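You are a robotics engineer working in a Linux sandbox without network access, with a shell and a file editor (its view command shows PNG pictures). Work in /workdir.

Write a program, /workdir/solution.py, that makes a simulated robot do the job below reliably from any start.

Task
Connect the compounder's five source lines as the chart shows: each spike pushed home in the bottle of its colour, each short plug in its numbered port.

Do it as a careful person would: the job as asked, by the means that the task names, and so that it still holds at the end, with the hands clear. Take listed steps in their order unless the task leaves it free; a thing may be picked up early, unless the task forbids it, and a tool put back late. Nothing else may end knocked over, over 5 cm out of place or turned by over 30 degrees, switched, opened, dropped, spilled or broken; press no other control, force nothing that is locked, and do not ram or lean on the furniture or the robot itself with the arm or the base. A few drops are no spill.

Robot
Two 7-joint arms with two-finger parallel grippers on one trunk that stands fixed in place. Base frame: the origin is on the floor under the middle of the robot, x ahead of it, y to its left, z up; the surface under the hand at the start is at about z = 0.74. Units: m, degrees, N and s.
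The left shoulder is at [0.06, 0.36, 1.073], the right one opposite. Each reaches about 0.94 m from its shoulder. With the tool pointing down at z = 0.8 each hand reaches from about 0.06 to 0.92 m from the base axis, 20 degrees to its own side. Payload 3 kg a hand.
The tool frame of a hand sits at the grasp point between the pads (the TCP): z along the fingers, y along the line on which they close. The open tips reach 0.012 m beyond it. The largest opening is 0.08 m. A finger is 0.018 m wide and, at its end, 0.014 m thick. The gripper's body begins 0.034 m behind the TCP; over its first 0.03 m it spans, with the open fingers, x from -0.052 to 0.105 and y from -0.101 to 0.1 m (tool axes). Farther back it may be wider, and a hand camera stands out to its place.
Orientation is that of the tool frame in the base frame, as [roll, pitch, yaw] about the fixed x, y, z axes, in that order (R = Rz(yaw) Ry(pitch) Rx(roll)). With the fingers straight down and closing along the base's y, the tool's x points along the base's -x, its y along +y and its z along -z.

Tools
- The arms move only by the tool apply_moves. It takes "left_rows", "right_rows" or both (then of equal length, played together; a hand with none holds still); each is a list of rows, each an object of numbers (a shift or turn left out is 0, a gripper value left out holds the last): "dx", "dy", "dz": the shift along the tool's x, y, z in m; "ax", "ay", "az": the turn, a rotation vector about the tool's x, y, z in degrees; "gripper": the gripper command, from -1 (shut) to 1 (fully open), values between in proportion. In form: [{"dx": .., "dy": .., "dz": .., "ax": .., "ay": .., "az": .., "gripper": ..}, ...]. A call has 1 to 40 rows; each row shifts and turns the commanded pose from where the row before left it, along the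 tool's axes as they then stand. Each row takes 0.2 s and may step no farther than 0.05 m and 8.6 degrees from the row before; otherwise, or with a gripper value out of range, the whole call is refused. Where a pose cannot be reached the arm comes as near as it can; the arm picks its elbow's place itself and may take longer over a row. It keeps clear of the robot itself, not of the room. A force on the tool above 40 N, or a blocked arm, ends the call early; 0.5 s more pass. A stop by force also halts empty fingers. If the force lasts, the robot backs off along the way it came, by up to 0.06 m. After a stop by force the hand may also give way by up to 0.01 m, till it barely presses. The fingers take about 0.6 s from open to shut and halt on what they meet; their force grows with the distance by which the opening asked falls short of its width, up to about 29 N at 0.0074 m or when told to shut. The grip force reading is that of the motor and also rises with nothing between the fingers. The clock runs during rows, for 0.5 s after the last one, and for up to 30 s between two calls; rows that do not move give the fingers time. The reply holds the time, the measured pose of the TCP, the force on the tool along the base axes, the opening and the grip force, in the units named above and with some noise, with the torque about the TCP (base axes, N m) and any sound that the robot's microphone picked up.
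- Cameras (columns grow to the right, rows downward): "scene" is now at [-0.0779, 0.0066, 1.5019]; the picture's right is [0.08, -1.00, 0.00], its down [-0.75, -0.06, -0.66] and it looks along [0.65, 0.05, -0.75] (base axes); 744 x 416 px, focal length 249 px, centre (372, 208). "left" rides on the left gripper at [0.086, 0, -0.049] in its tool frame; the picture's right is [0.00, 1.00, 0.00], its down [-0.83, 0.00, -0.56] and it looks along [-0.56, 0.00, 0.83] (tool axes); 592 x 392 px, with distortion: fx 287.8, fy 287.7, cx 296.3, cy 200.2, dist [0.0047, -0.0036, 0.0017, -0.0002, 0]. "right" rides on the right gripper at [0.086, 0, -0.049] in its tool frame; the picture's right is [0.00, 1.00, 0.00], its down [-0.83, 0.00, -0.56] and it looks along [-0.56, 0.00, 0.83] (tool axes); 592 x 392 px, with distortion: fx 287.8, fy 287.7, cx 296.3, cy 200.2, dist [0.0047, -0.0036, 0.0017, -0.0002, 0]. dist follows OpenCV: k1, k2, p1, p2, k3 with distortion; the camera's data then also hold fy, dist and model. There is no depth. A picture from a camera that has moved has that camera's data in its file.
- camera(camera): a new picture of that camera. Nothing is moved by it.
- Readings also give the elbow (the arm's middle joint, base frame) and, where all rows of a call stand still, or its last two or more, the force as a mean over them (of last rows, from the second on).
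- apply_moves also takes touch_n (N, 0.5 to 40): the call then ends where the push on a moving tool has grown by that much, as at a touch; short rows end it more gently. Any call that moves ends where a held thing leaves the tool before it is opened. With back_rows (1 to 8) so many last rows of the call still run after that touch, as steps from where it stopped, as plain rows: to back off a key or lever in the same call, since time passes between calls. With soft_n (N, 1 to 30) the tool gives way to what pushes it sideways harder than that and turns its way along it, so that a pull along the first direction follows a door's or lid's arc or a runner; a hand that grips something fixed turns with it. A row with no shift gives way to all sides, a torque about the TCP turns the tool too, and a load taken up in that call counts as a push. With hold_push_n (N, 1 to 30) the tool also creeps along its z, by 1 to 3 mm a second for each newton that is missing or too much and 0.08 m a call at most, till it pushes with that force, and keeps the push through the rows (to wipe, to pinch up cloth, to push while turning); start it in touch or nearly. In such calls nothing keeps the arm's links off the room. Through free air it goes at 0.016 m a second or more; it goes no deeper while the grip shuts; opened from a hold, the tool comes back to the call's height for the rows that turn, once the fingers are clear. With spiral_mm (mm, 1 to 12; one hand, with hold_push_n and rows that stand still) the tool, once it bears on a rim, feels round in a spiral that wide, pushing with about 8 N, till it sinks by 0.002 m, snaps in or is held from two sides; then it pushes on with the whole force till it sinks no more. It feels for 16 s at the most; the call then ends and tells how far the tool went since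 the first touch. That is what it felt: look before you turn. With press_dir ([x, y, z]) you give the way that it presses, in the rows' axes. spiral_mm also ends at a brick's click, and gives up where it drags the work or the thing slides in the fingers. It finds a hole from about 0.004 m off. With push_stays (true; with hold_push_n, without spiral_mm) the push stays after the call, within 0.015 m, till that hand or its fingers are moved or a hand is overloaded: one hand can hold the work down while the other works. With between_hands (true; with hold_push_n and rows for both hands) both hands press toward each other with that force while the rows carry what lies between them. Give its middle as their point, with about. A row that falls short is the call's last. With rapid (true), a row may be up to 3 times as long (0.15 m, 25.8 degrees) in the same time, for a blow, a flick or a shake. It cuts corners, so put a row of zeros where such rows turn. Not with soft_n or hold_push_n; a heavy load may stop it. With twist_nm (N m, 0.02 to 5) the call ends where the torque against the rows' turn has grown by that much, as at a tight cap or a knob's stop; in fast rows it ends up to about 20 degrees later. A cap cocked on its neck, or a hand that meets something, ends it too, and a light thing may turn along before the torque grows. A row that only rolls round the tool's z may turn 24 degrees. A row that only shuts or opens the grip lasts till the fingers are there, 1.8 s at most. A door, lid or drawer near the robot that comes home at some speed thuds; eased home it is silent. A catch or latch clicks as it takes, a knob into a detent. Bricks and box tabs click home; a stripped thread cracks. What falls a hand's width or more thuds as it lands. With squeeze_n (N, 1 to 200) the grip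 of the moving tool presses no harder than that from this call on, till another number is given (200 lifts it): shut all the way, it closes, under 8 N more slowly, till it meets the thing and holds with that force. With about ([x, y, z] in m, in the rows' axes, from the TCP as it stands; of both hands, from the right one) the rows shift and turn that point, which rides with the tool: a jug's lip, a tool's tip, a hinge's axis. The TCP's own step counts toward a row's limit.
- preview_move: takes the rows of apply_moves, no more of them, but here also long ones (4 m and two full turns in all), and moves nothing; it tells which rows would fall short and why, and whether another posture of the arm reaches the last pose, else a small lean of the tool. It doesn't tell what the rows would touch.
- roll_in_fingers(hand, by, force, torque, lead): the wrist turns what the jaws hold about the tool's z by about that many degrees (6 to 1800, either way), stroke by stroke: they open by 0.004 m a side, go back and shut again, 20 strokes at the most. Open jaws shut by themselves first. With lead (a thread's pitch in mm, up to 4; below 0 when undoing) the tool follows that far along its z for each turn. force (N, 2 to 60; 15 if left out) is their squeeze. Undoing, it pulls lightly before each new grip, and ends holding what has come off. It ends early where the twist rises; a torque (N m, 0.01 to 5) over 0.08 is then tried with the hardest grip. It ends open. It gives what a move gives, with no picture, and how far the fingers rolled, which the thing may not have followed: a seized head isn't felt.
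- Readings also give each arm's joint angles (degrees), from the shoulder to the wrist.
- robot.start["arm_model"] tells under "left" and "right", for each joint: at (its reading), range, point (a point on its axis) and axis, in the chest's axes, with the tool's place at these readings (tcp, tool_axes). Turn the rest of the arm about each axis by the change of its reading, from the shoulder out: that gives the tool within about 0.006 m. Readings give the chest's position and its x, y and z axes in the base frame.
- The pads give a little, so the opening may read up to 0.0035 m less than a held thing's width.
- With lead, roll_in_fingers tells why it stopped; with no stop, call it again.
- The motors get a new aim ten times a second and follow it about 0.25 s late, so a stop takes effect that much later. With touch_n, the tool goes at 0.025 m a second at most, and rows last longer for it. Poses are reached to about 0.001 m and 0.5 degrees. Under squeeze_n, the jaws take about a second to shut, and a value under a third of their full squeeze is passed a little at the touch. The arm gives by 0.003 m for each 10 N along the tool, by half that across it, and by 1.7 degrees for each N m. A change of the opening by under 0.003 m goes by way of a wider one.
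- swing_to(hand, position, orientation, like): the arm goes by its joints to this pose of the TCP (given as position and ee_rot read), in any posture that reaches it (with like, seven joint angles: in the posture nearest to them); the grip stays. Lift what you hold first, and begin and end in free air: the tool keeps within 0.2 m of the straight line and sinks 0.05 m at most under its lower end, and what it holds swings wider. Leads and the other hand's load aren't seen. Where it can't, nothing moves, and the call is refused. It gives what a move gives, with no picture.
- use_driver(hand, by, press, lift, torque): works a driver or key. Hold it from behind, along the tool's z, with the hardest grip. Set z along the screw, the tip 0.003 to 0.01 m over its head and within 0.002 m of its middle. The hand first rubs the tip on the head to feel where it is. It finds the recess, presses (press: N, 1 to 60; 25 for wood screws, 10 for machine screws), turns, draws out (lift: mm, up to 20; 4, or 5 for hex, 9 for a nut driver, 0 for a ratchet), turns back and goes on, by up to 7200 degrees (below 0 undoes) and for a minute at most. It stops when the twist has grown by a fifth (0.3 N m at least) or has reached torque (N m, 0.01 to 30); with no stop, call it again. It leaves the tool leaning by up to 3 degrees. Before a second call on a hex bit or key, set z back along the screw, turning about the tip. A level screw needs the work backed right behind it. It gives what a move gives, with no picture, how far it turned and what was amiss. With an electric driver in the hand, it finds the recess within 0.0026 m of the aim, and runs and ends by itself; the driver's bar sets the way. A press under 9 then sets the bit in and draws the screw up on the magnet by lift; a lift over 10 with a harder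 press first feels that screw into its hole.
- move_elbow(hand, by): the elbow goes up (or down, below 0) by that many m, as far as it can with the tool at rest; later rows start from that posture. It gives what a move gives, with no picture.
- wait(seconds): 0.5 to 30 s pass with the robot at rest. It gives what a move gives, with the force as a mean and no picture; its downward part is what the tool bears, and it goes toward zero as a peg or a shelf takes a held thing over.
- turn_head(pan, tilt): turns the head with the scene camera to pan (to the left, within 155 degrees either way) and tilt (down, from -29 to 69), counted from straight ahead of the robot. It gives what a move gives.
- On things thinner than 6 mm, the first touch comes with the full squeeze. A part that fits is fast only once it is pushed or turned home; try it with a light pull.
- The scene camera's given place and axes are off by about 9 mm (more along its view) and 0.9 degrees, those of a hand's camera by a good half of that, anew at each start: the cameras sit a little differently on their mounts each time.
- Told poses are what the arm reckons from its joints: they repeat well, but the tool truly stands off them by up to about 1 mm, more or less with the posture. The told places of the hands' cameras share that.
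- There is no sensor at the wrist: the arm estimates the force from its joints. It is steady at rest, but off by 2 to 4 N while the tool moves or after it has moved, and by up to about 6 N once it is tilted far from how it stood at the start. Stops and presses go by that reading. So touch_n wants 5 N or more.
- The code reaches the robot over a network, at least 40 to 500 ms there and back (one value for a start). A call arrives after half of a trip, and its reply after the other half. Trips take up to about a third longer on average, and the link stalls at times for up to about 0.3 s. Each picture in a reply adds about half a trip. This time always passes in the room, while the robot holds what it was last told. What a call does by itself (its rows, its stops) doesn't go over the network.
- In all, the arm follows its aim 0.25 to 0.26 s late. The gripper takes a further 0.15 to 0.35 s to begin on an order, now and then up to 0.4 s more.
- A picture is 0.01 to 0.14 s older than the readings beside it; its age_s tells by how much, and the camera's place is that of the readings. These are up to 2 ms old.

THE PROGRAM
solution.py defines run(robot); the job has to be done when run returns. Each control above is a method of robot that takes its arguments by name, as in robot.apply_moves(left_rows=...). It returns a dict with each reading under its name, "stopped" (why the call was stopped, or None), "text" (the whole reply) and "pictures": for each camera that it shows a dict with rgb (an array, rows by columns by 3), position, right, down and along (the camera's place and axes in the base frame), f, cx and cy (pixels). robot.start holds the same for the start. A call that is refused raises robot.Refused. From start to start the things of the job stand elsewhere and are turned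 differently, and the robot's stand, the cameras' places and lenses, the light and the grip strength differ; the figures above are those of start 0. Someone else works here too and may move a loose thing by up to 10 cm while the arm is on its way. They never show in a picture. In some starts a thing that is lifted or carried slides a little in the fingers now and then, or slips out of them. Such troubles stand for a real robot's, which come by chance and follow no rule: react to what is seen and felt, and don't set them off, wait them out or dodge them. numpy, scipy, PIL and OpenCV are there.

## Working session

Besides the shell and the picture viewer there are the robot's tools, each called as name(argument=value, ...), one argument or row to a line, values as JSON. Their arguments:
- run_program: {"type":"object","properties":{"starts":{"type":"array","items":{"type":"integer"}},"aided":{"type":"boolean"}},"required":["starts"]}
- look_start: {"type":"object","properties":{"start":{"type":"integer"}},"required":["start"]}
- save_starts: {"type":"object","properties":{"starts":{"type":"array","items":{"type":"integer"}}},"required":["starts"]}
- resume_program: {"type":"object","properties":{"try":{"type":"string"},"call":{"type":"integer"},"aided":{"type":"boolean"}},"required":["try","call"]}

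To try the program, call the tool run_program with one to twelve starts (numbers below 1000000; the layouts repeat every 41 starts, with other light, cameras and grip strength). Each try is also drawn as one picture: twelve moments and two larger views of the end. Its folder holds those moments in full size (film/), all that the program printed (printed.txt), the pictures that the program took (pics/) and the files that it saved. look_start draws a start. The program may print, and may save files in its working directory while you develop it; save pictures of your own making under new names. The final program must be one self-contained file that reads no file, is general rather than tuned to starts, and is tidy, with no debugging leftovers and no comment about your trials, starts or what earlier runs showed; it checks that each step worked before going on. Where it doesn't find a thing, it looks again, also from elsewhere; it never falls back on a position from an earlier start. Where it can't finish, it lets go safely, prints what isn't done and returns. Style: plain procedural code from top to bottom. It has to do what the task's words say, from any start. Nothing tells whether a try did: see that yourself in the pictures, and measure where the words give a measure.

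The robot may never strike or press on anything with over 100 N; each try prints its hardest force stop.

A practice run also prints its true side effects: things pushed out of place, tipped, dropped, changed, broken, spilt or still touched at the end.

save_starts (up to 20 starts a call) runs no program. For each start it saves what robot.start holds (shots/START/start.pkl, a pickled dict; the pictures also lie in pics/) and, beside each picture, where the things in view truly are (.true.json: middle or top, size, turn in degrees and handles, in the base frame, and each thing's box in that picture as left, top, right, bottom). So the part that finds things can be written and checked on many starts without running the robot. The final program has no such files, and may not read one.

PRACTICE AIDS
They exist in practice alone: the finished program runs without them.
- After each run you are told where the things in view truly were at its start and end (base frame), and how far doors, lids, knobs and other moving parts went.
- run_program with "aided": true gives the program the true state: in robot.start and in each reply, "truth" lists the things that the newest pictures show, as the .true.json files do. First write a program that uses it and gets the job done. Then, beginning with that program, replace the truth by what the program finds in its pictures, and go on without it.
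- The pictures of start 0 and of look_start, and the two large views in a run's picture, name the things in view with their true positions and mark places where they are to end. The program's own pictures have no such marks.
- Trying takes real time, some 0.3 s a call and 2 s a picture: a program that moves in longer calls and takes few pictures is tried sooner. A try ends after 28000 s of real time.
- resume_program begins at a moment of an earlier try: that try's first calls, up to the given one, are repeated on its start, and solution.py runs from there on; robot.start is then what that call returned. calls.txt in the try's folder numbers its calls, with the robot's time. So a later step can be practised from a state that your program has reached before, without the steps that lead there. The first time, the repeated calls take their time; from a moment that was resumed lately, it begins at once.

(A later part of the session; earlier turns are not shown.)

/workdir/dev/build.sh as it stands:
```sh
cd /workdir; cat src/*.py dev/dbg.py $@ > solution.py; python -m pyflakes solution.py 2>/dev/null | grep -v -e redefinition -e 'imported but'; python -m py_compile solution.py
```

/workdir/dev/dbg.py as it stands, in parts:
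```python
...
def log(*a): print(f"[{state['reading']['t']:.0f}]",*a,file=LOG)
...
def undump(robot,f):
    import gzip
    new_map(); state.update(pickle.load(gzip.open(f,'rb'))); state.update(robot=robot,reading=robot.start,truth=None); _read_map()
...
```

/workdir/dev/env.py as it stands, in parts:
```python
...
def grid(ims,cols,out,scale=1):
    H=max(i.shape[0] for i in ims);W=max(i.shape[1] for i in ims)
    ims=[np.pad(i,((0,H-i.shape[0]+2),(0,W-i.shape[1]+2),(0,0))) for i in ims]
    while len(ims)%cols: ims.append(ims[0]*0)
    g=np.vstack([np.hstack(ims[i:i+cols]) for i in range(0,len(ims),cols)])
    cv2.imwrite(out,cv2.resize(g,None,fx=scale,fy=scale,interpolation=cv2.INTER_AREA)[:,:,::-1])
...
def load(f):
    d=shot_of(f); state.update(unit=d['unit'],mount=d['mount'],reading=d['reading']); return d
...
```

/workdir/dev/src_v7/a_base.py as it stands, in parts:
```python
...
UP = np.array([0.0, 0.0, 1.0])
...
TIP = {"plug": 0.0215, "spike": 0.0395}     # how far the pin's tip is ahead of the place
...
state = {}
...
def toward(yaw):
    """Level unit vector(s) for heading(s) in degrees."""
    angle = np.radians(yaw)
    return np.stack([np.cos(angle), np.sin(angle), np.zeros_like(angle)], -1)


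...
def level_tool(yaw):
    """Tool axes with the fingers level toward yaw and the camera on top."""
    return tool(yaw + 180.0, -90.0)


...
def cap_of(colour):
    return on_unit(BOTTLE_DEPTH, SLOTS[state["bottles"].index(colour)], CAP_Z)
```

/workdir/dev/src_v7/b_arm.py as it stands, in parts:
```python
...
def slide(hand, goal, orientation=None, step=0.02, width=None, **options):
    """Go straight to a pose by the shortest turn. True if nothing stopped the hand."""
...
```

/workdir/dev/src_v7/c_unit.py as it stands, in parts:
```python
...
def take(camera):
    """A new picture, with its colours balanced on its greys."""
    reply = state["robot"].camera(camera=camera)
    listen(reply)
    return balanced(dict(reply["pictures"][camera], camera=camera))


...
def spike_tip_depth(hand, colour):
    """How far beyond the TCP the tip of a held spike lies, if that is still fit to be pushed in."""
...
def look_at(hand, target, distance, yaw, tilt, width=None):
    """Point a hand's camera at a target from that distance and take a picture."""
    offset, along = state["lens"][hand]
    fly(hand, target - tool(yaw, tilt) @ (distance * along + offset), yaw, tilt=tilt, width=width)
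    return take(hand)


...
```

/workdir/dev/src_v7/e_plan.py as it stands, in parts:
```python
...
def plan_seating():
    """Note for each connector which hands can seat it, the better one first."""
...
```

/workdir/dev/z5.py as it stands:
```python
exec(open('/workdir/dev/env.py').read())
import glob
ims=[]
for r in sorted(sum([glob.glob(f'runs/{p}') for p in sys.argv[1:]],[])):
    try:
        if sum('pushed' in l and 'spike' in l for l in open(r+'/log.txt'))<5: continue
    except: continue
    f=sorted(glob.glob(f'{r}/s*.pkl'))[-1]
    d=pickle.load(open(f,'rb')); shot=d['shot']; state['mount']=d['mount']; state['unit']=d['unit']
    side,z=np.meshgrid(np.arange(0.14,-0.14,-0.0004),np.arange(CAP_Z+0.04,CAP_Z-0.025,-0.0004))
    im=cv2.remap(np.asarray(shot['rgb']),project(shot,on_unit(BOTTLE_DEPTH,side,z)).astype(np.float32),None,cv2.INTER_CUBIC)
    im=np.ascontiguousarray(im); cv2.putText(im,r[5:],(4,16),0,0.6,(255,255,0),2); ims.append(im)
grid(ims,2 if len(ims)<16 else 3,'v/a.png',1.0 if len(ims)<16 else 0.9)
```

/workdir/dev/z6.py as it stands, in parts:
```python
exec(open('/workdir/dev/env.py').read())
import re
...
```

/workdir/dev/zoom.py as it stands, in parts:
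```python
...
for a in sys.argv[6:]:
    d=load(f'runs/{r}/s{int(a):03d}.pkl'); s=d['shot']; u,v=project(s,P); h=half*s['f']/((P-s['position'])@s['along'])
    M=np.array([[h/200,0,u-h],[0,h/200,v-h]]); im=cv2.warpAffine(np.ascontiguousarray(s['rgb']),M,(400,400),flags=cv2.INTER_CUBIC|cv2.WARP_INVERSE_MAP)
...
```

resume_program(
  try="046_start39",
  call=308,
)

```text
start 39: the program ran to its end; ended at 702 s after 50 calls; force stops 0; side effects: sl green line spike is still touched; sl green line is still touched; picture: runs/048_start39/film.png
truly, at the start (base frame, m): red source line middle [0.648, -0.198, 0.743]; red line spike middle [0.768, -0.145, 0.747], turned -76.0 degrees; red line plug middle [0.777, -0.188, 0.746], turned -76.0 degrees; yellow source line middle [0.696, 0.439, 0.743]; yellow line spike middle [0.82, 0.481, 0.747], turned -81.0 degrees; yellow line plug middle [0.825, 0.437, 0.746], turned -81.0 degrees; blue source line middle [0.503, -0.303, 0.743]; blue line spike middle [0.626, -0.258, 0.747], turned -80.0 degrees; blue line plug middle [0.632, -0.302, 0.746], turned -80.0 degrees; green source line middle [0.566, -0.086, 0.743]; green line spike middle [0.695, -0.059, 0.747], turned -88.0 degrees; green line plug middle [0.694, -0.103, 0.746], turned -88.0 degrees; purple source line middle [0.622, 0.367, 0.743]; purple line spike middle [0.753, 0.37, 0.747], turned -98.0 degrees; purple line plug middle [0.744, 0.327, 0.746], turned -98.0 degrees; potassium bottle middle [0.689, 0.258, 0.814], turned -81.0 degrees
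truly, at the end (base frame, m): red source line middle [0.419, -0.005, 0.747]; red line spike middle [0.245, -0.142, 0.747], turned 134.0 degrees; red line plug middle [0.577, 0.125, 0.771], turned -81.0 degrees; yellow source line middle [0.383, 0.153, 0.749]; yellow line spike middle [0.294, -0.037, 0.747], turned -22.0 degrees; blue source line middle [0.474, -0.125, 0.746]; blue line spike middle [0.31, -0.253, 0.747], turned 126.0 degrees; blue line plug middle [0.595, 0.012, 0.771], turned -81.0 degrees; green source line middle [0.638, 0.096, 0.839]; green line spike middle [0.718, 0.089, 0.897], turned 96.0 degrees; green line plug middle [0.567, 0.181, 0.772], turned -80.0 degrees; purple source line middle [0.493, -0.036, 0.752]; purple line spike middle [0.393, 0.051, 0.747], turned 25.0 degrees; purple line plug middle [0.586, 0.068, 0.771], turned -81.0 degrees; magnesium bottle middle [0.716, 0.09, 0.814], turned -81.0 degrees; phosphate bottle middle [0.725, 0.033, 0.814], turned -81.0 degrees
```

```bash
cd /workdir; cat > dev/cr.py <<'E'
# cr.py run cols scale x0 y0 x1 y1 shots...
exec(open('/workdir/dev/env.py').read())
r=sys.argv[1]; x0,y0,x1,y1=map(int,sys.argv[4:8]); ims=[]
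for a in sys.argv[8:]:
    im=np.asarray(pickle.load(open(f'runs/{r}/s{int(a):03d}.pkl','rb'))['shot']['rgb'])[y0:y1,x0:x1]
    im=cv2.resize(im,None,fx=float(sys.argv[3]),fy=float(sys.argv[3]),interpolation=cv2.INTER_CUBIC)
    cv2.putText(im,a,(4,16),0,0.6,(255,255,0),2); ims.append(im)
grid(ims,int(sys.argv[2]),'v/a.png',1.0)
E
python dev/cr.py 048_start39 5 1.3 160 80 440 330 3 4 5 6 7 8 9 10 11 12 13 14 16 17 18 20 21 22
```

```text
(no output)
```

View /workdir/v/a.png

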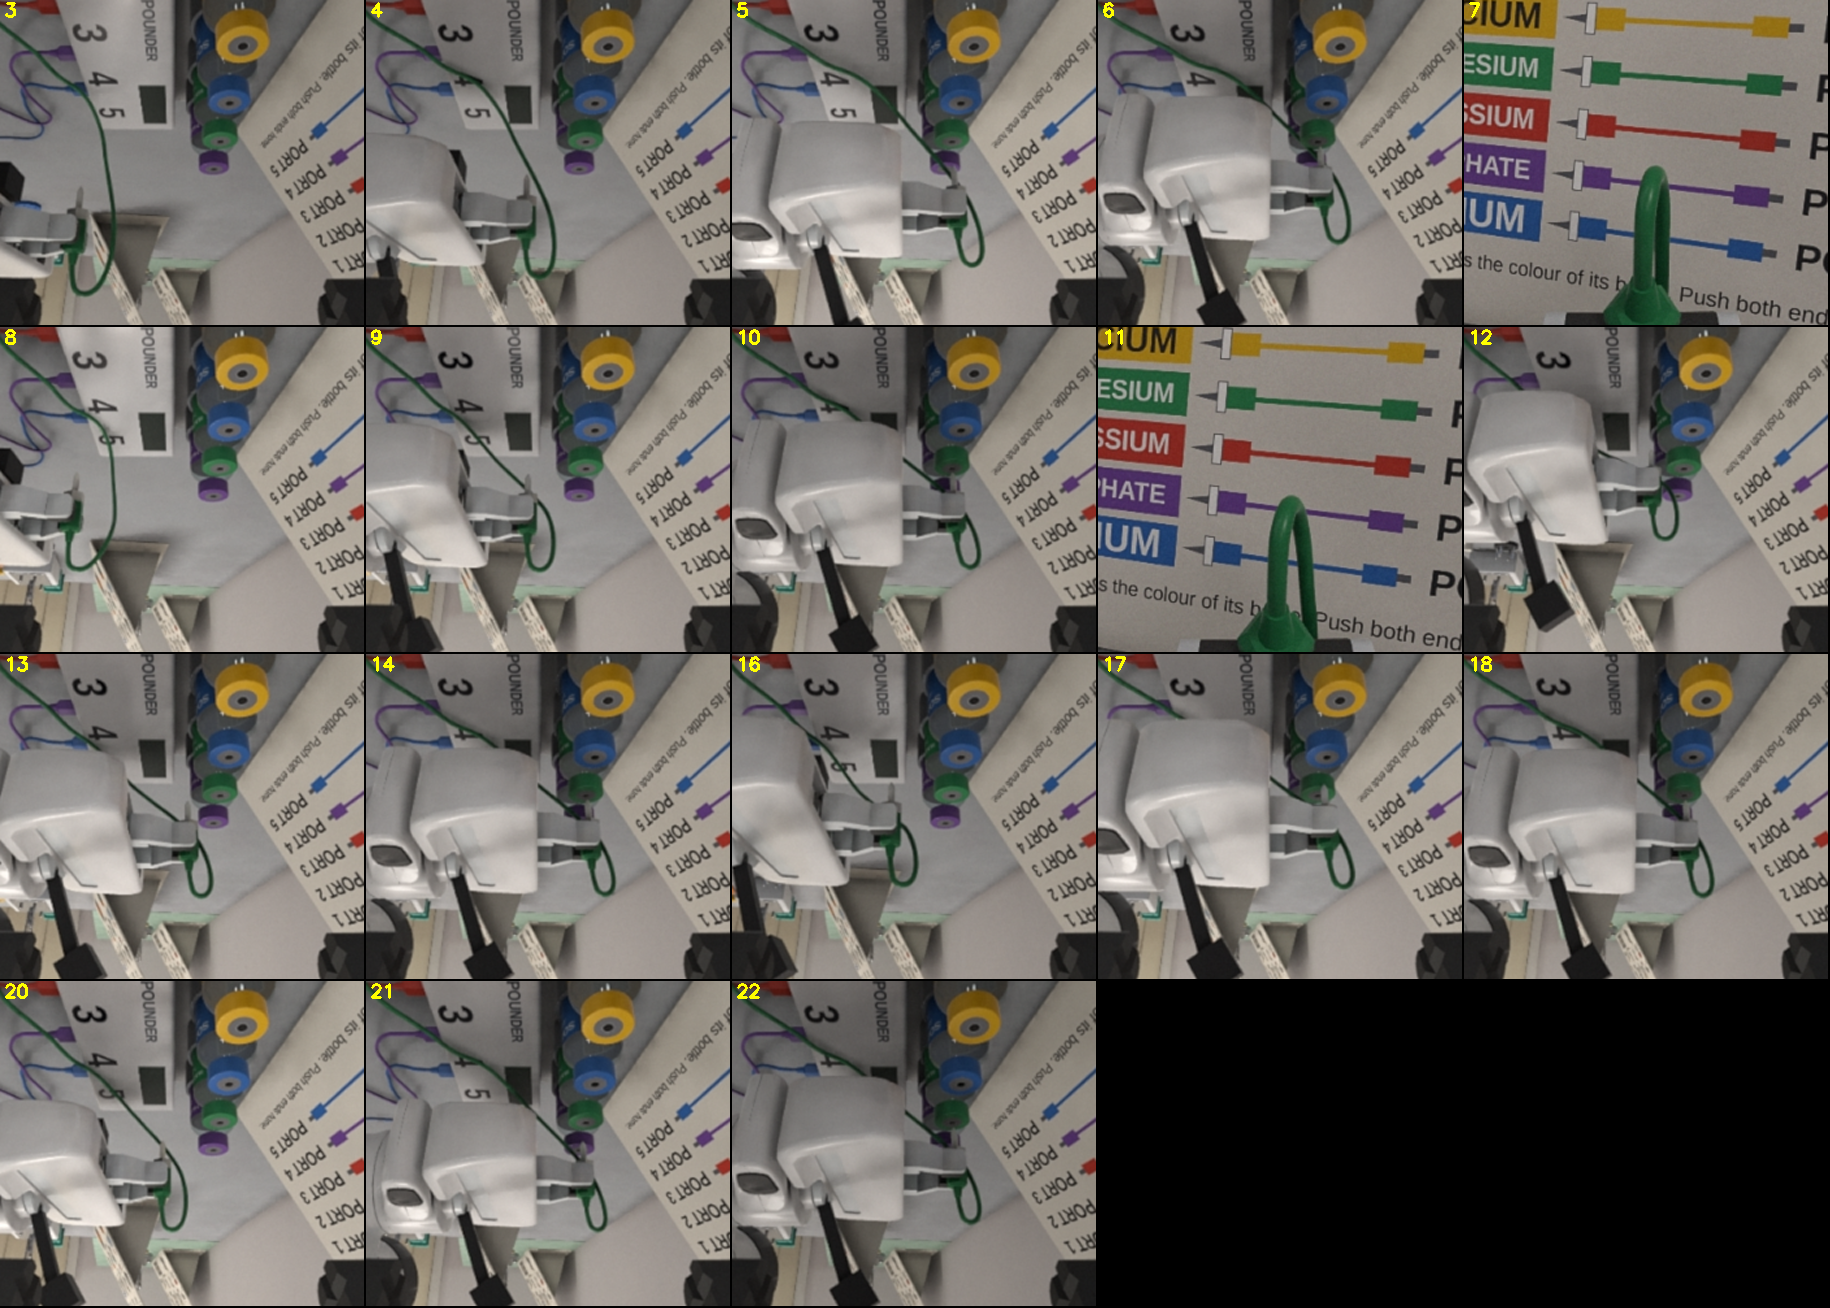

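```bash
cd /workdir; cat > dev/su.py <<'E'
def setup(robot,run,dump,shot,hand,colour,seated=()):
    undump(robot,f'/workdir/runs/{run}/{dump}')
    d=pickle.load(open(f'/workdir/runs/{run}/s{shot:03d}.pkl','rb'))
    state.update(unit=d['unit'],hand=hand,held='spike',seated=d['seated']); plan_seating()
    yaw=state['level'][hand,colour][0]
    return toward(yaw),level_tool(yaw),toward(yaw+90)
E
cat > dev/e29.py <<'E'
def run(robot):
    hand,colour='right','green'
    ahead,level,left=setup(robot,'046_start39','d0613.pkz',60,hand,colour)
    cap=cap_of(colour)-spike_tip_depth(hand,colour)*ahead
    look_at('left',cap+0.02*UP-0.03*ahead,0.27,state['unit'][2]-100,36.0)
    def go(a,l,z,roll=0,pic=True):
        slide(hand,cap+a*ahead+l*left+z*UP,level@Rotation.from_rotvec(roll*UP,degrees=True).as_matrix(),step=0.015)
        if pic: take('left'); take(hand)
    low=TIP['spike']+0.003
    for a,l,z,roll in ((-0.12,0,0.085,65),(-0.06,0,0.085,65),(-0.06,0.06,0.12,80)):
        go(-0.2,0.05,0.09,-40,0); go(-0.12,0,0.08); 
        go(a,l,z,0,0); go(a,l,z,roll); go(a,l,z); go(0,0,0.06,0,0); go(0,0,low); go(0,0,0.06,0,0)
E
sh dev/build.sh dev/su.py dev/e29.py; sed -i 's/im=np.asarray(pickle.load(open(f.runs\/{r}\/s{int(a):03d}.pkl.,.rb.))\[.shot.\]\[.rgb.\])\[y0:y1,x0:x1\]/im=np.asarray(pickle.load(open(f"runs\/{r}\/s{abs(int(a)):03d}.pkl","rb"))["shot"]["rgb"]); im=(im[::-1,::-1] if a[0]=="-" else im)[y0:y1,x0:x1]/' dev/cr.py; cat dev/cr.py
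```

```text
# cr.py run cols scale x0 y0 x1 y1 shots...
exec(open('/workdir/dev/env.py').read())
r=sys.argv[1]; x0,y0,x1,y1=map(int,sys.argv[4:8]); ims=[]
for a in sys.argv[8:]:
    im=np.asarray(pickle.load(open(f"runs/{r}/s{abs(int(a)):03d}.pkl","rb"))["shot"]["rgb"]); im=(im[::-1,::-1] if a[0]=="-" else im)[y0:y1,x0:x1]
    im=cv2.resize(im,None,fx=float(sys.argv[3]),fy=float(sys.argv[3]),interpolation=cv2.INTER_CUBIC)
    cv2.putText(im,a,(4,16),0,0.6,(255,255,0),2); ims.append(im)
grid(ims,int(sys.argv[2]),'v/a.png',1.0)
```

resume_program(
  try="046_start39",
  call=308,
)

```text
start 39: the program ran to its end; ended at 713 s after 51 calls; force stops 0; side effects: sl green line spike is still touched; picture: runs/049_start39/film.png
truly, at the start (base frame, m): red source line middle [0.648, -0.198, 0.743]; red line spike middle [0.768, -0.145, 0.747], turned -76.0 degrees; red line plug middle [0.777, -0.188, 0.746], turned -76.0 degrees; yellow source line middle [0.696, 0.439, 0.743]; yellow line spike middle [0.82, 0.481, 0.747], turned -81.0 degrees; yellow line plug middle [0.825, 0.437, 0.746], turned -81.0 degrees; blue source line middle [0.503, -0.303, 0.743]; blue line spike middle [0.626, -0.258, 0.747], turned -80.0 degrees; blue line plug middle [0.632, -0.302, 0.746], turned -80.0 degrees; green source line middle [0.566, -0.086, 0.743]; green line spike middle [0.695, -0.059, 0.747], turned -88.0 degrees; green line plug middle [0.694, -0.103, 0.746], turned -88.0 degrees; purple source line middle [0.622, 0.367, 0.743]; purple line spike middle [0.753, 0.37, 0.747], turned -98.0 degrees; purple line plug middle [0.744, 0.327, 0.746], turned -98.0 degrees; potassium bottle middle [0.689, 0.258, 0.814], turned -81.0 degrees
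truly, at the end (base frame, m): red source line middle [0.419, -0.005, 0.747]; red line spike middle [0.245, -0.142, 0.747], turned 134.0 degrees; red line plug middle [0.577, 0.125, 0.771], turned -81.0 degrees; yellow source line middle [0.383, 0.153, 0.749]; yellow line spike middle [0.294, -0.037, 0.747], turned -22.0 degrees; blue source line middle [0.474, -0.125, 0.746]; blue line spike middle [0.31, -0.253, 0.747], turned 126.0 degrees; blue line plug middle [0.595, 0.012, 0.771], turned -81.0 degrees; green source line middle [0.642, 0.102, 0.848]; green line spike middle [0.717, 0.089, 0.915], turned 96.0 degrees; green line plug middle [0.567, 0.181, 0.772], turned -81.0 degrees; purple source line middle [0.493, -0.036, 0.752]; purple line spike middle [0.393, 0.051, 0.747], turned 25.0 degrees; purple line plug middle [0.586, 0.068, 0.771], turned -81.0 degrees; magnesium bottle middle [0.716, 0.09, 0.814], turned -81.0 degrees; phosphate bottle middle [0.725, 0.033, 0.814], turned -81.0 degrees
```

```bash
cd /workdir; cat runs/049_start39/log.txt | grep -v shot; python dev/cr.py 049_start39 4 0.8 20 40 572 392 -3 -5 -7 -9 4 6 8 10 -11 -13 -15 -17 12 14 16 18 -19 -21 -23 -25 20 22 24 26
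```

```text
[652]    depth 7.5 [] 0.0157
[652]    pivot -1.0 []
```

View /workdir/v/a.png

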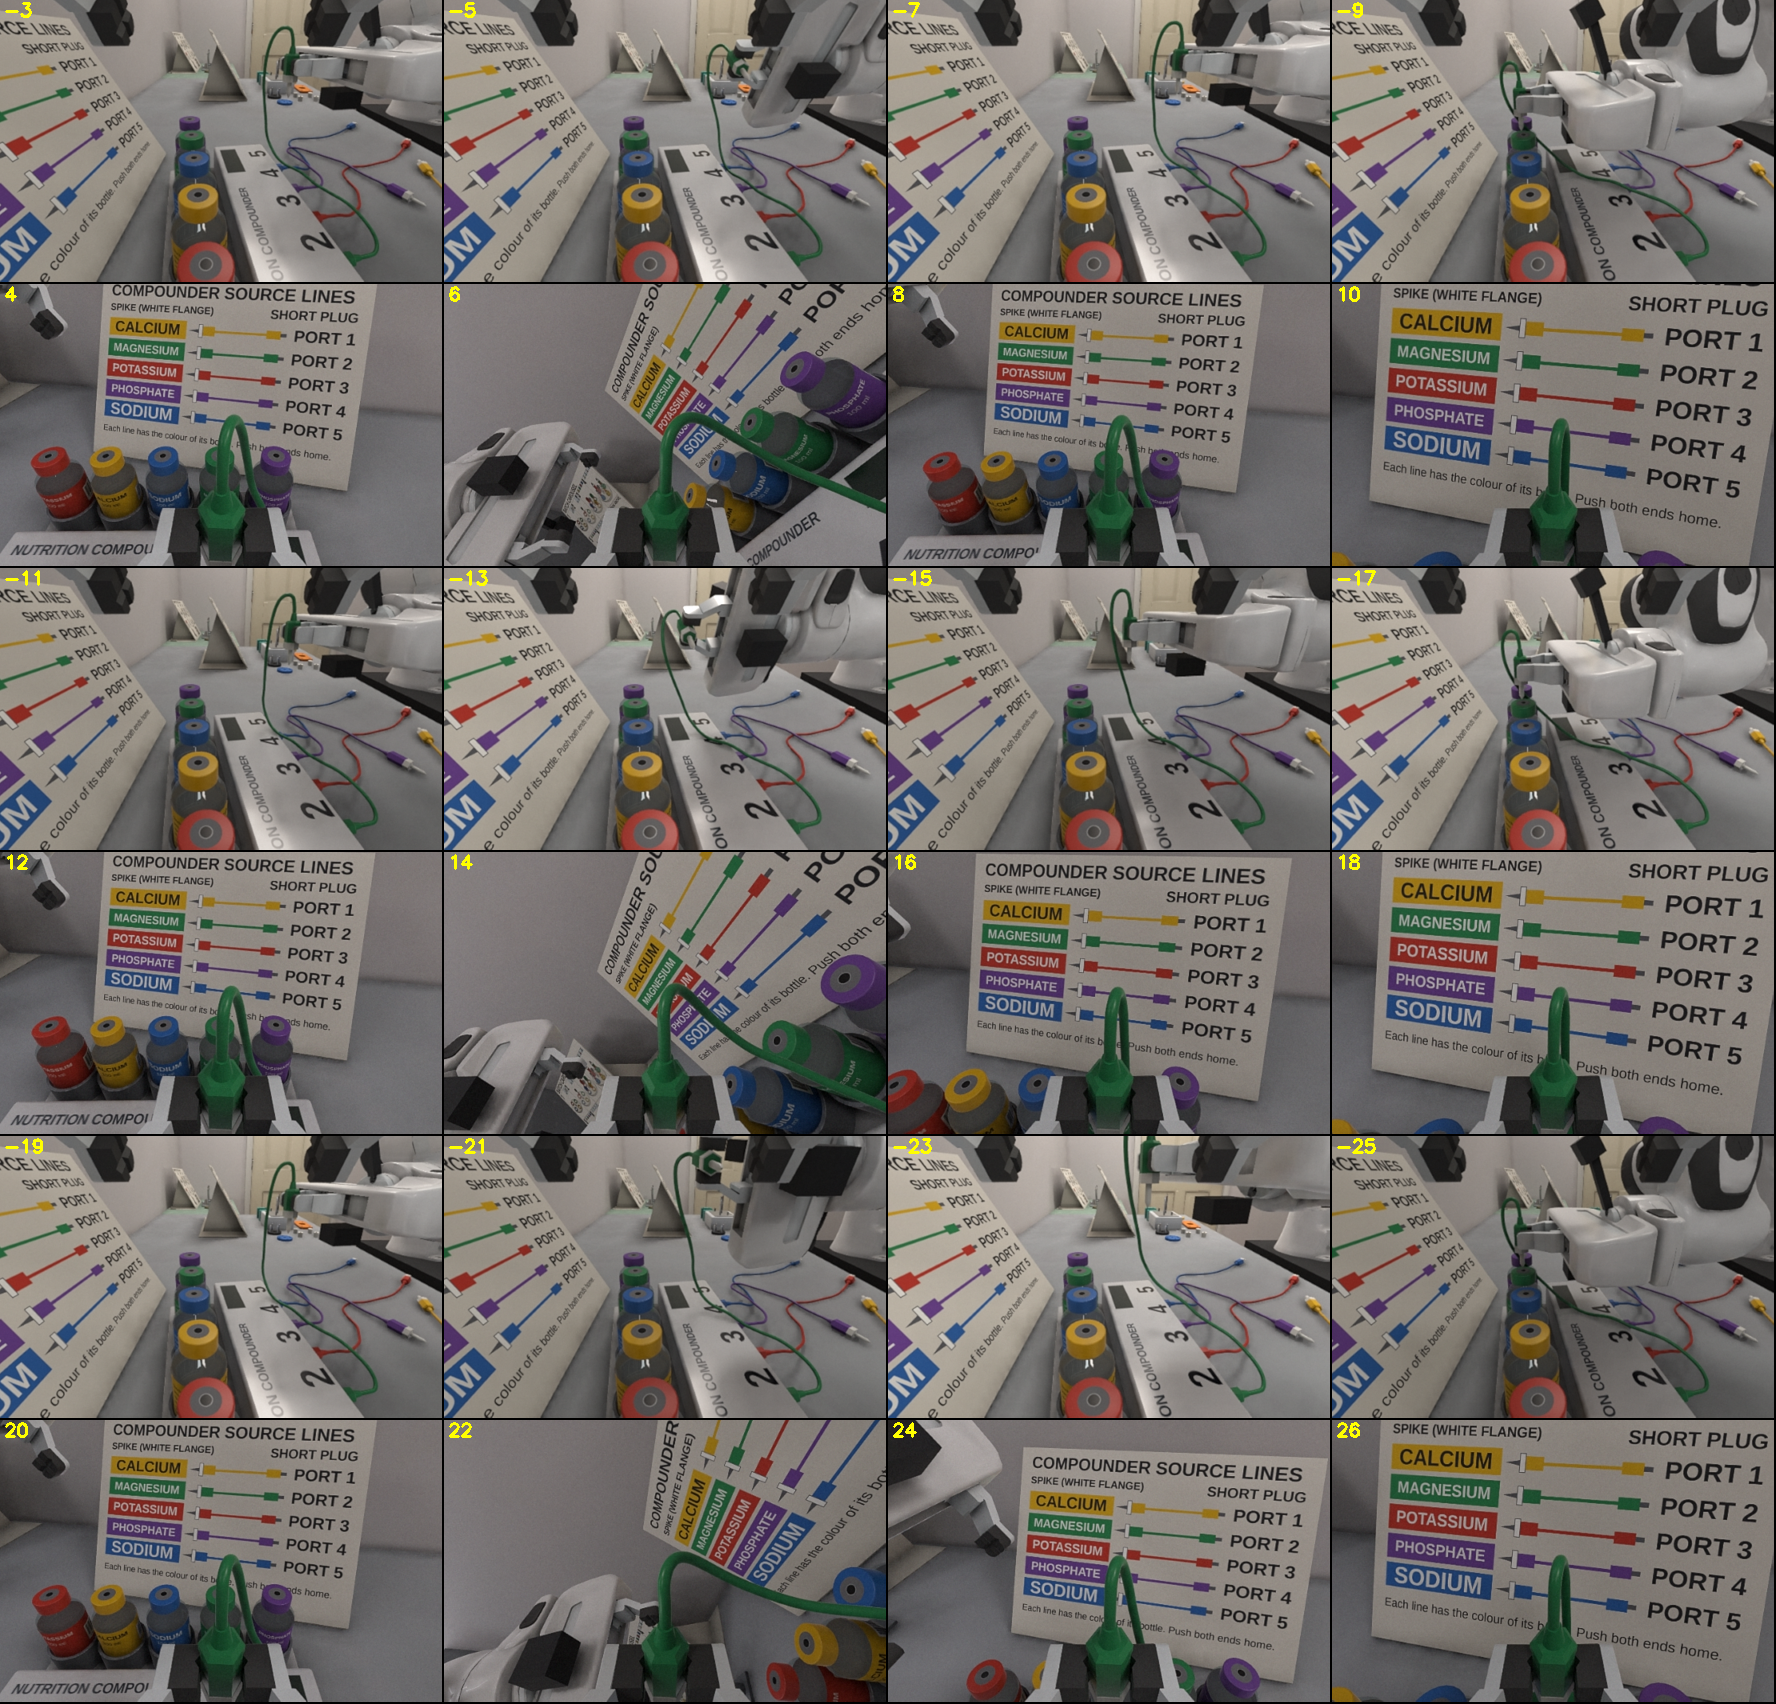

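```bash
cd /workdir; python - <<'E'
exec(open('/workdir/dev/env.py').read())
ims=[]
for r,ns,box in (('048_start39',(5,6,10,14,17,18,21,22),(170,80,330,260)),('049_start39',(9,17,25),(190,100,350,280))):
    for n in ns:
        im=np.asarray(pickle.load(open(f'runs/{r}/s{n:03d}.pkl','rb'))['shot']['rgb'])[::-1,::-1][box[1]:box[3],box[0]:box[2]]
        im=cv2.resize((255*(im/255)**0.7).astype(np.uint8),None,fx=2.8,fy=2.8,interpolation=cv2.INTER_CUBIC); cv2.putText(im,f'{r[:3]} {n}',(4,16),0,0.6,(255,255,0),2); ims.append(im)
grid(ims,4,'v/a.png',1.0)
E
```

```text
(no output)
```

View /workdir/v/a.png

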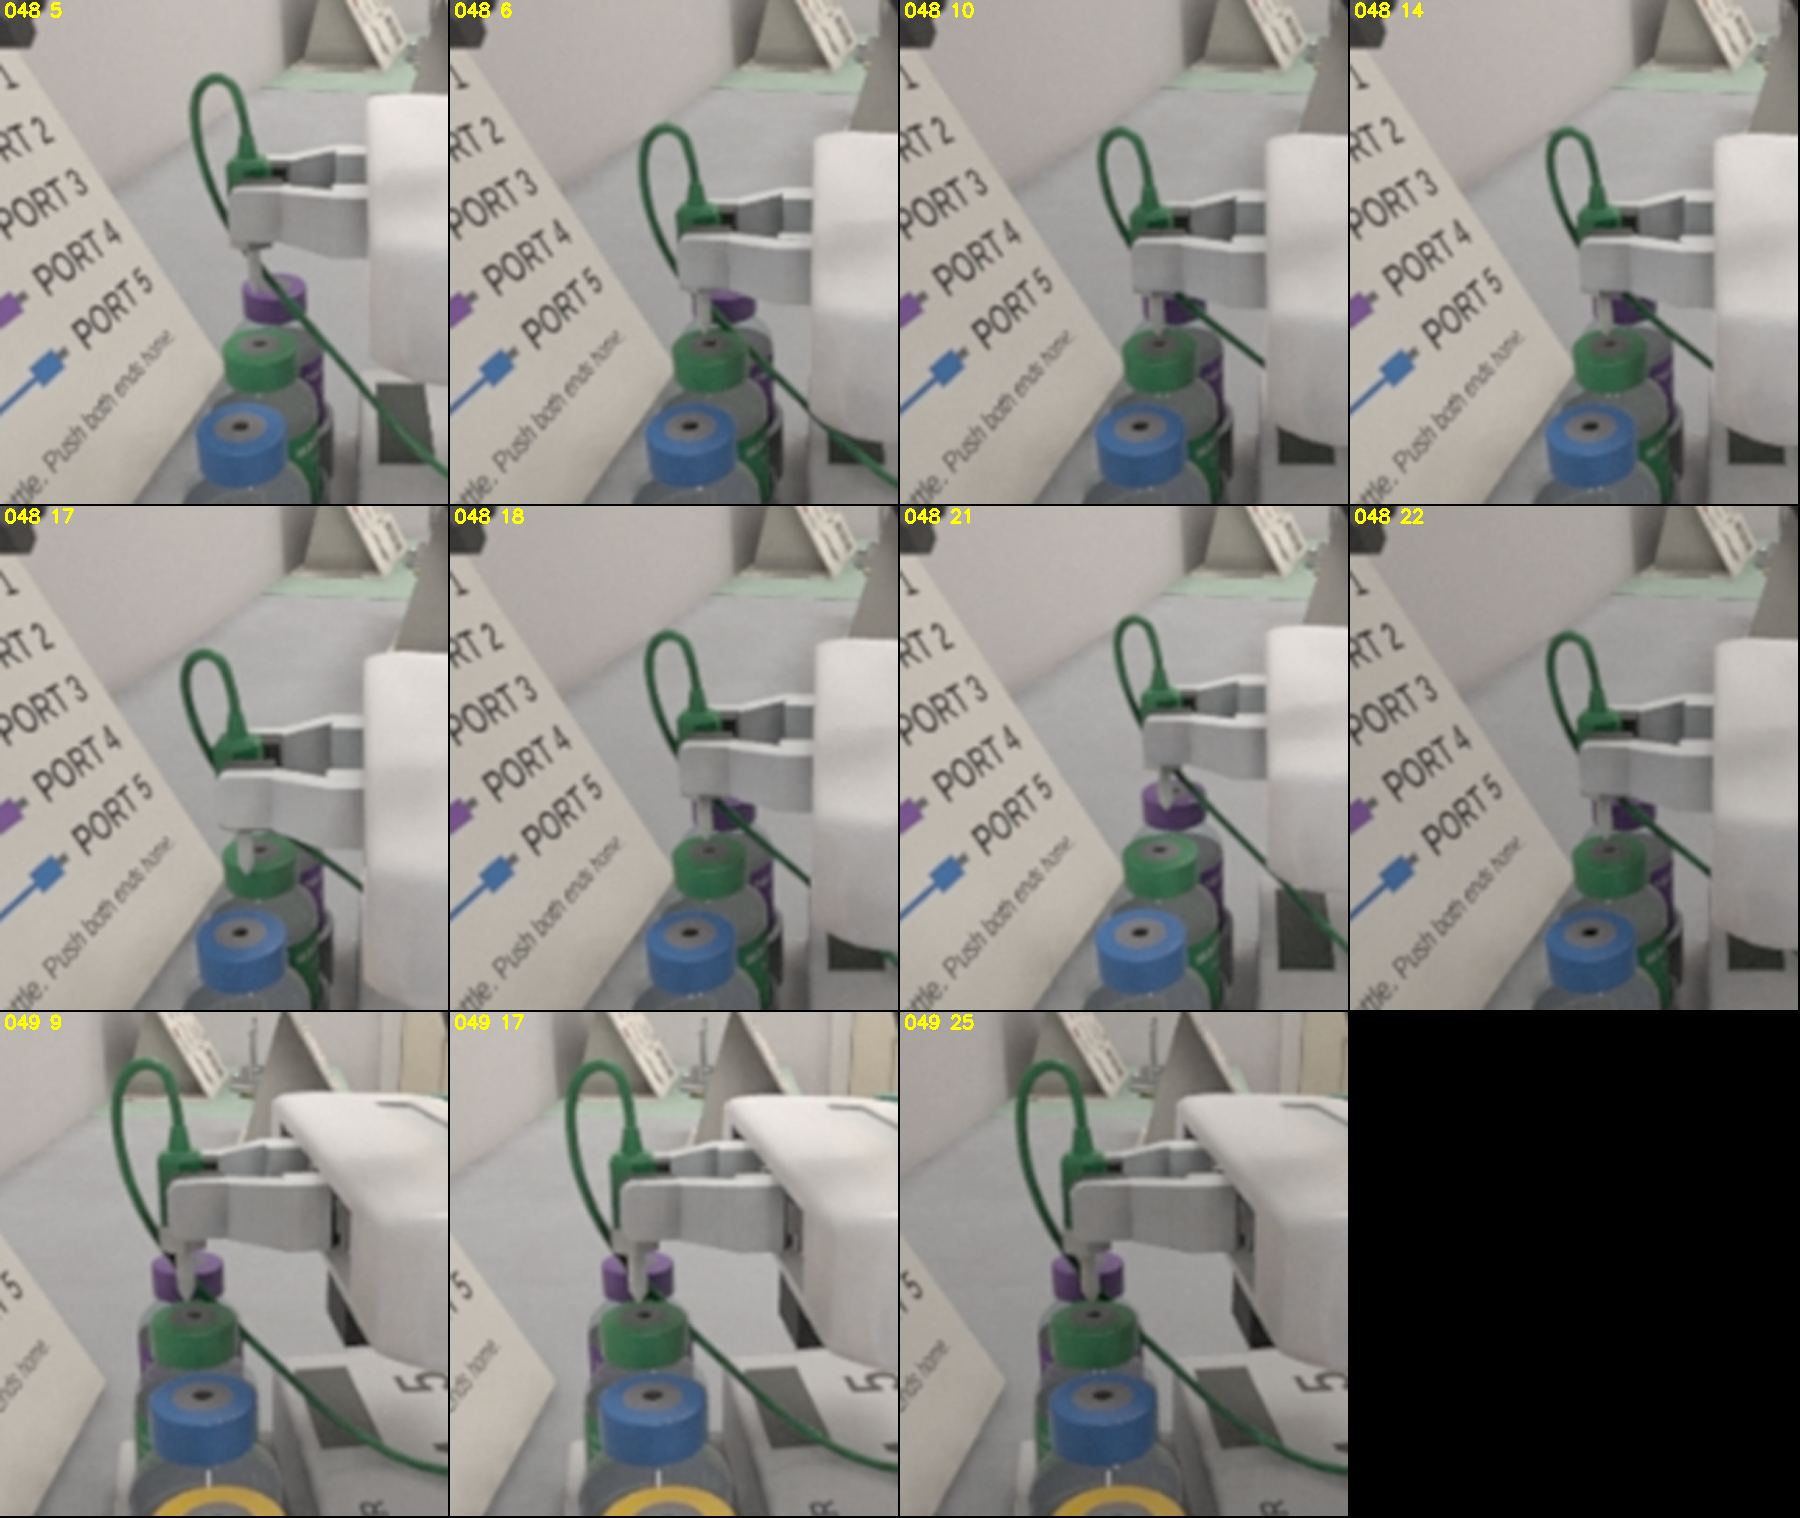

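```bash
cd /workdir; cat > dev/e30.py <<'E'
def run(robot):
    hand,colour='right','green'
    ahead,level,left=setup(robot,'046_start39','d0613.pkz',60,hand,colour)
    cap=cap_of(colour)-spike_tip_depth(hand,colour)*ahead
    log(state['level'][hand,colour][0],state['unit'])
    ahead,left=toward(state['unit'][2]),toward(state['unit'][2]+90)
    def spy(d): look_at('left',cap+0.02*UP-0.03*ahead,d,state['unit'][2]-100,30.0)
    def go(a,l,z,roll=0,pic=True):
        slide(hand,cap+a*ahead+l*left+z*UP,level@Rotation.from_rotvec(roll*UP,degrees=True).as_matrix(),step=0.015)
        if pic: take(hand)
    low=TIP['spike']+0.003
    for l,a in ((0.17,-0.05),(0.114,-0.04),(0.2,-0.035)):
        spy(0.55); go(-0.12,0,0.09,0,0); go(-0.22,0.05,0.09,0,0); go(-0.22,l,0.09,0,0)
        go(a,l,0.05); go(a,0,0.05); go(0,0,low); spy(0.27); go(0,0,0.06,0,0)
E
sh dev/build.sh dev/su.py dev/e30.py
```

```text
(no output)
```

resume_program(
  try="046_start39",
  call=308,
)

```text
start 39: the program ran to its end; ended at 718 s after 43 calls; force stops 0; side effects: sl green line spike is still touched; picture: runs/050_start39/film.png
truly, at the start (base frame, m): red source line middle [0.648, -0.198, 0.743]; red line spike middle [0.768, -0.145, 0.747], turned -76.0 degrees; red line plug middle [0.777, -0.188, 0.746], turned -76.0 degrees; yellow source line middle [0.696, 0.439, 0.743]; yellow line spike middle [0.82, 0.481, 0.747], turned -81.0 degrees; yellow line plug middle [0.825, 0.437, 0.746], turned -81.0 degrees; blue source line middle [0.503, -0.303, 0.743]; blue line spike middle [0.626, -0.258, 0.747], turned -80.0 degrees; blue line plug middle [0.632, -0.302, 0.746], turned -80.0 degrees; green source line middle [0.566, -0.086, 0.743]; green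 line spike middle [0.695, -0.059, 0.747], turned -88.0 degrees; green line plug middle [0.694, -0.103, 0.746], turned -88.0 degrees; purple source line middle [0.622, 0.367, 0.743]; purple line spike middle [0.753, 0.37, 0.747], turned -98.0 degrees; purple line plug middle [0.744, 0.327, 0.746], turned -98.0 degrees; potassium bottle middle [0.689, 0.258, 0.814], turned -81.0 degrees
truly, at the end (base frame, m): red source line middle [0.419, -0.005, 0.747]; red line spike middle [0.245, -0.142, 0.747], turned 134.0 degrees; red line plug middle [0.577, 0.125, 0.771], turned -81.0 degrees; yellow source line middle [0.383, 0.153, 0.749]; yellow line spike middle [0.294, -0.037, 0.747], turned -22.0 degrees; blue source line middle [0.474, -0.125, 0.746]; blue line spike middle [0.31, -0.253, 0.747], turned 126.0 degrees; blue line plug middle [0.595, 0.012, 0.771], turned -81.0 degrees; green source line middle [0.643, 0.104, 0.848]; green line spike middle [0.717, 0.089, 0.915], turned 96.0 degrees; green line plug middle [0.567, 0.181, 0.772], turned -81.0 degrees; purple source line middle [0.493, -0.036, 0.752]; purple line spike middle [0.393, 0.051, 0.747], turned 25.0 degrees; purple line plug middle [0.586, 0.068, 0.771], turned -81.0 degrees; magnesium bottle middle [0.716, 0.09, 0.814], turned -81.0 degrees; phosphate bottle middle [0.725, 0.033, 0.814], turned -81.0 degrees
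```

```bash
cd /workdir; cat runs/050_start39/log.txt | grep -v shot; python dev/cr.py 050_start39 4 0.8 20 40 572 392 3 4 5 -6 8 9 10 -11 13 14 15 -16
```

```text
[652]    depth 7.5 [] 0.0157
[652]    pivot -1.0 []
[652] 9.04289659934375 [0.5857 0.1264 9.0429]
```

View /workdir/v/a.png

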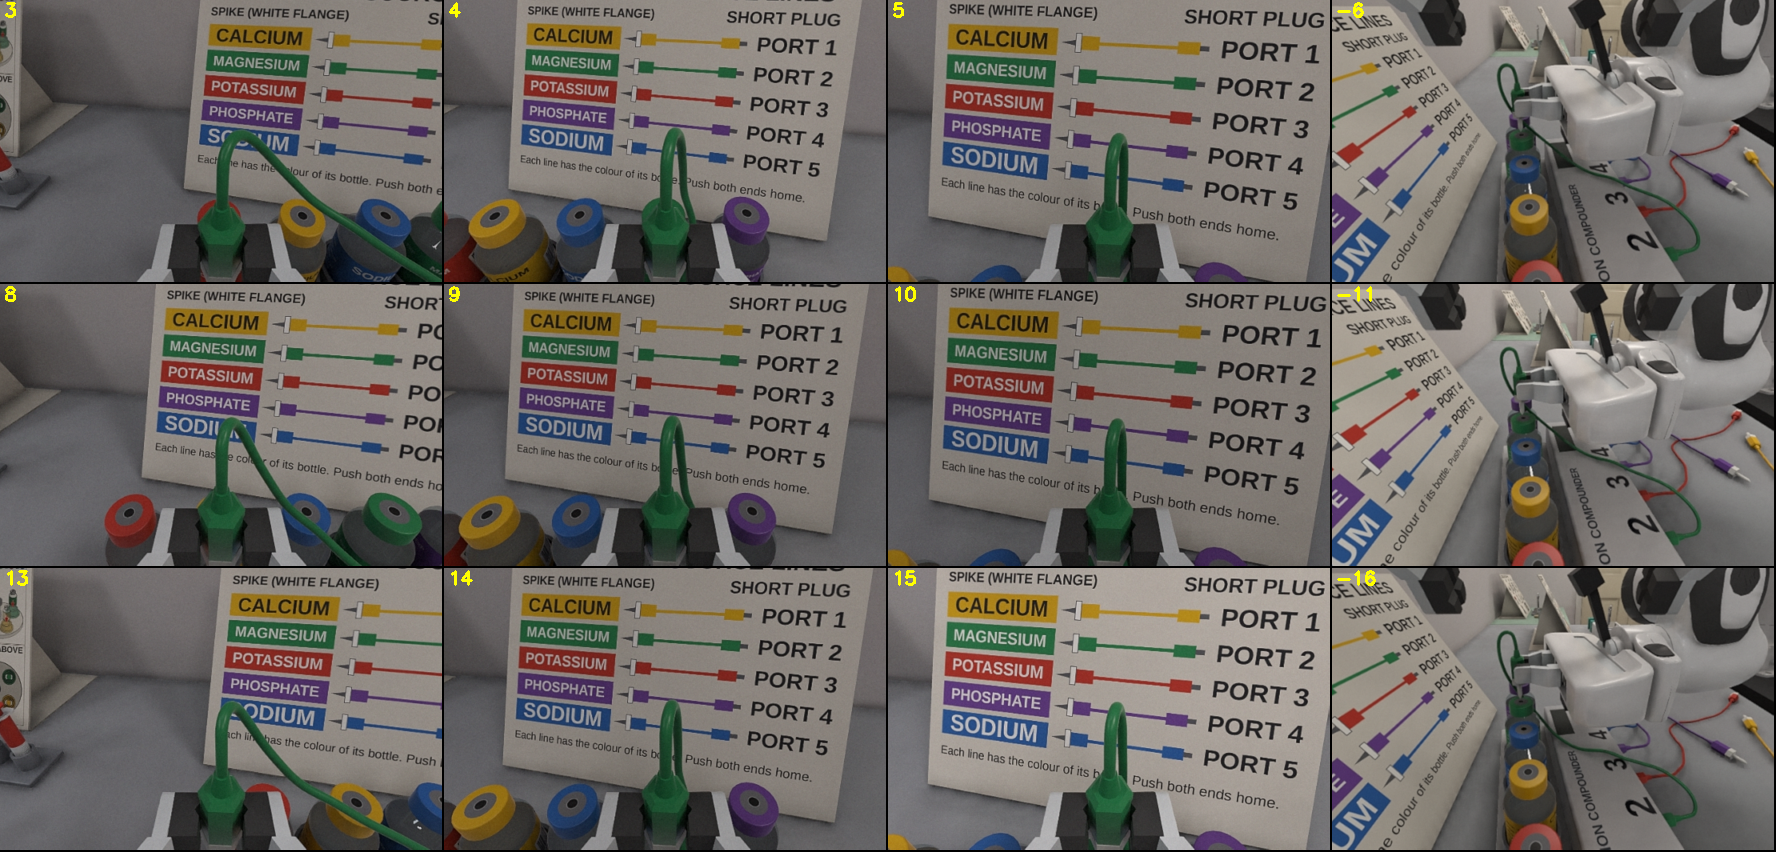

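```bash
cd /workdir; python dev/z5.py '037*' '036*' '035*'; cp v/a.png v/b.png; python - <<'E'
exec(open('/workdir/dev/env.py').read())
ims=[]
for r,n,box in (('046_start62',57,(470,200,592,340)),('046_start62',56,(220,280,360,392)),('046_start39',74,(230,130,370,270)),('046_start37',45,(220,270,370,392))):
        im=np.asarray(pickle.load(open(f'runs/{r}/s{n:03d}.pkl','rb'))['shot']['rgb'])[box[1]:box[3],box[0]:box[2]]
        im=cv2.resize((255*(im/255)**0.7).astype(np.uint8),None,fx=3,fy=3,interpolation=cv2.INTER_CUBIC); ims.append(im)
grid(ims,4,'v/a.png',1.0)
E
```

```text
(no output)
```

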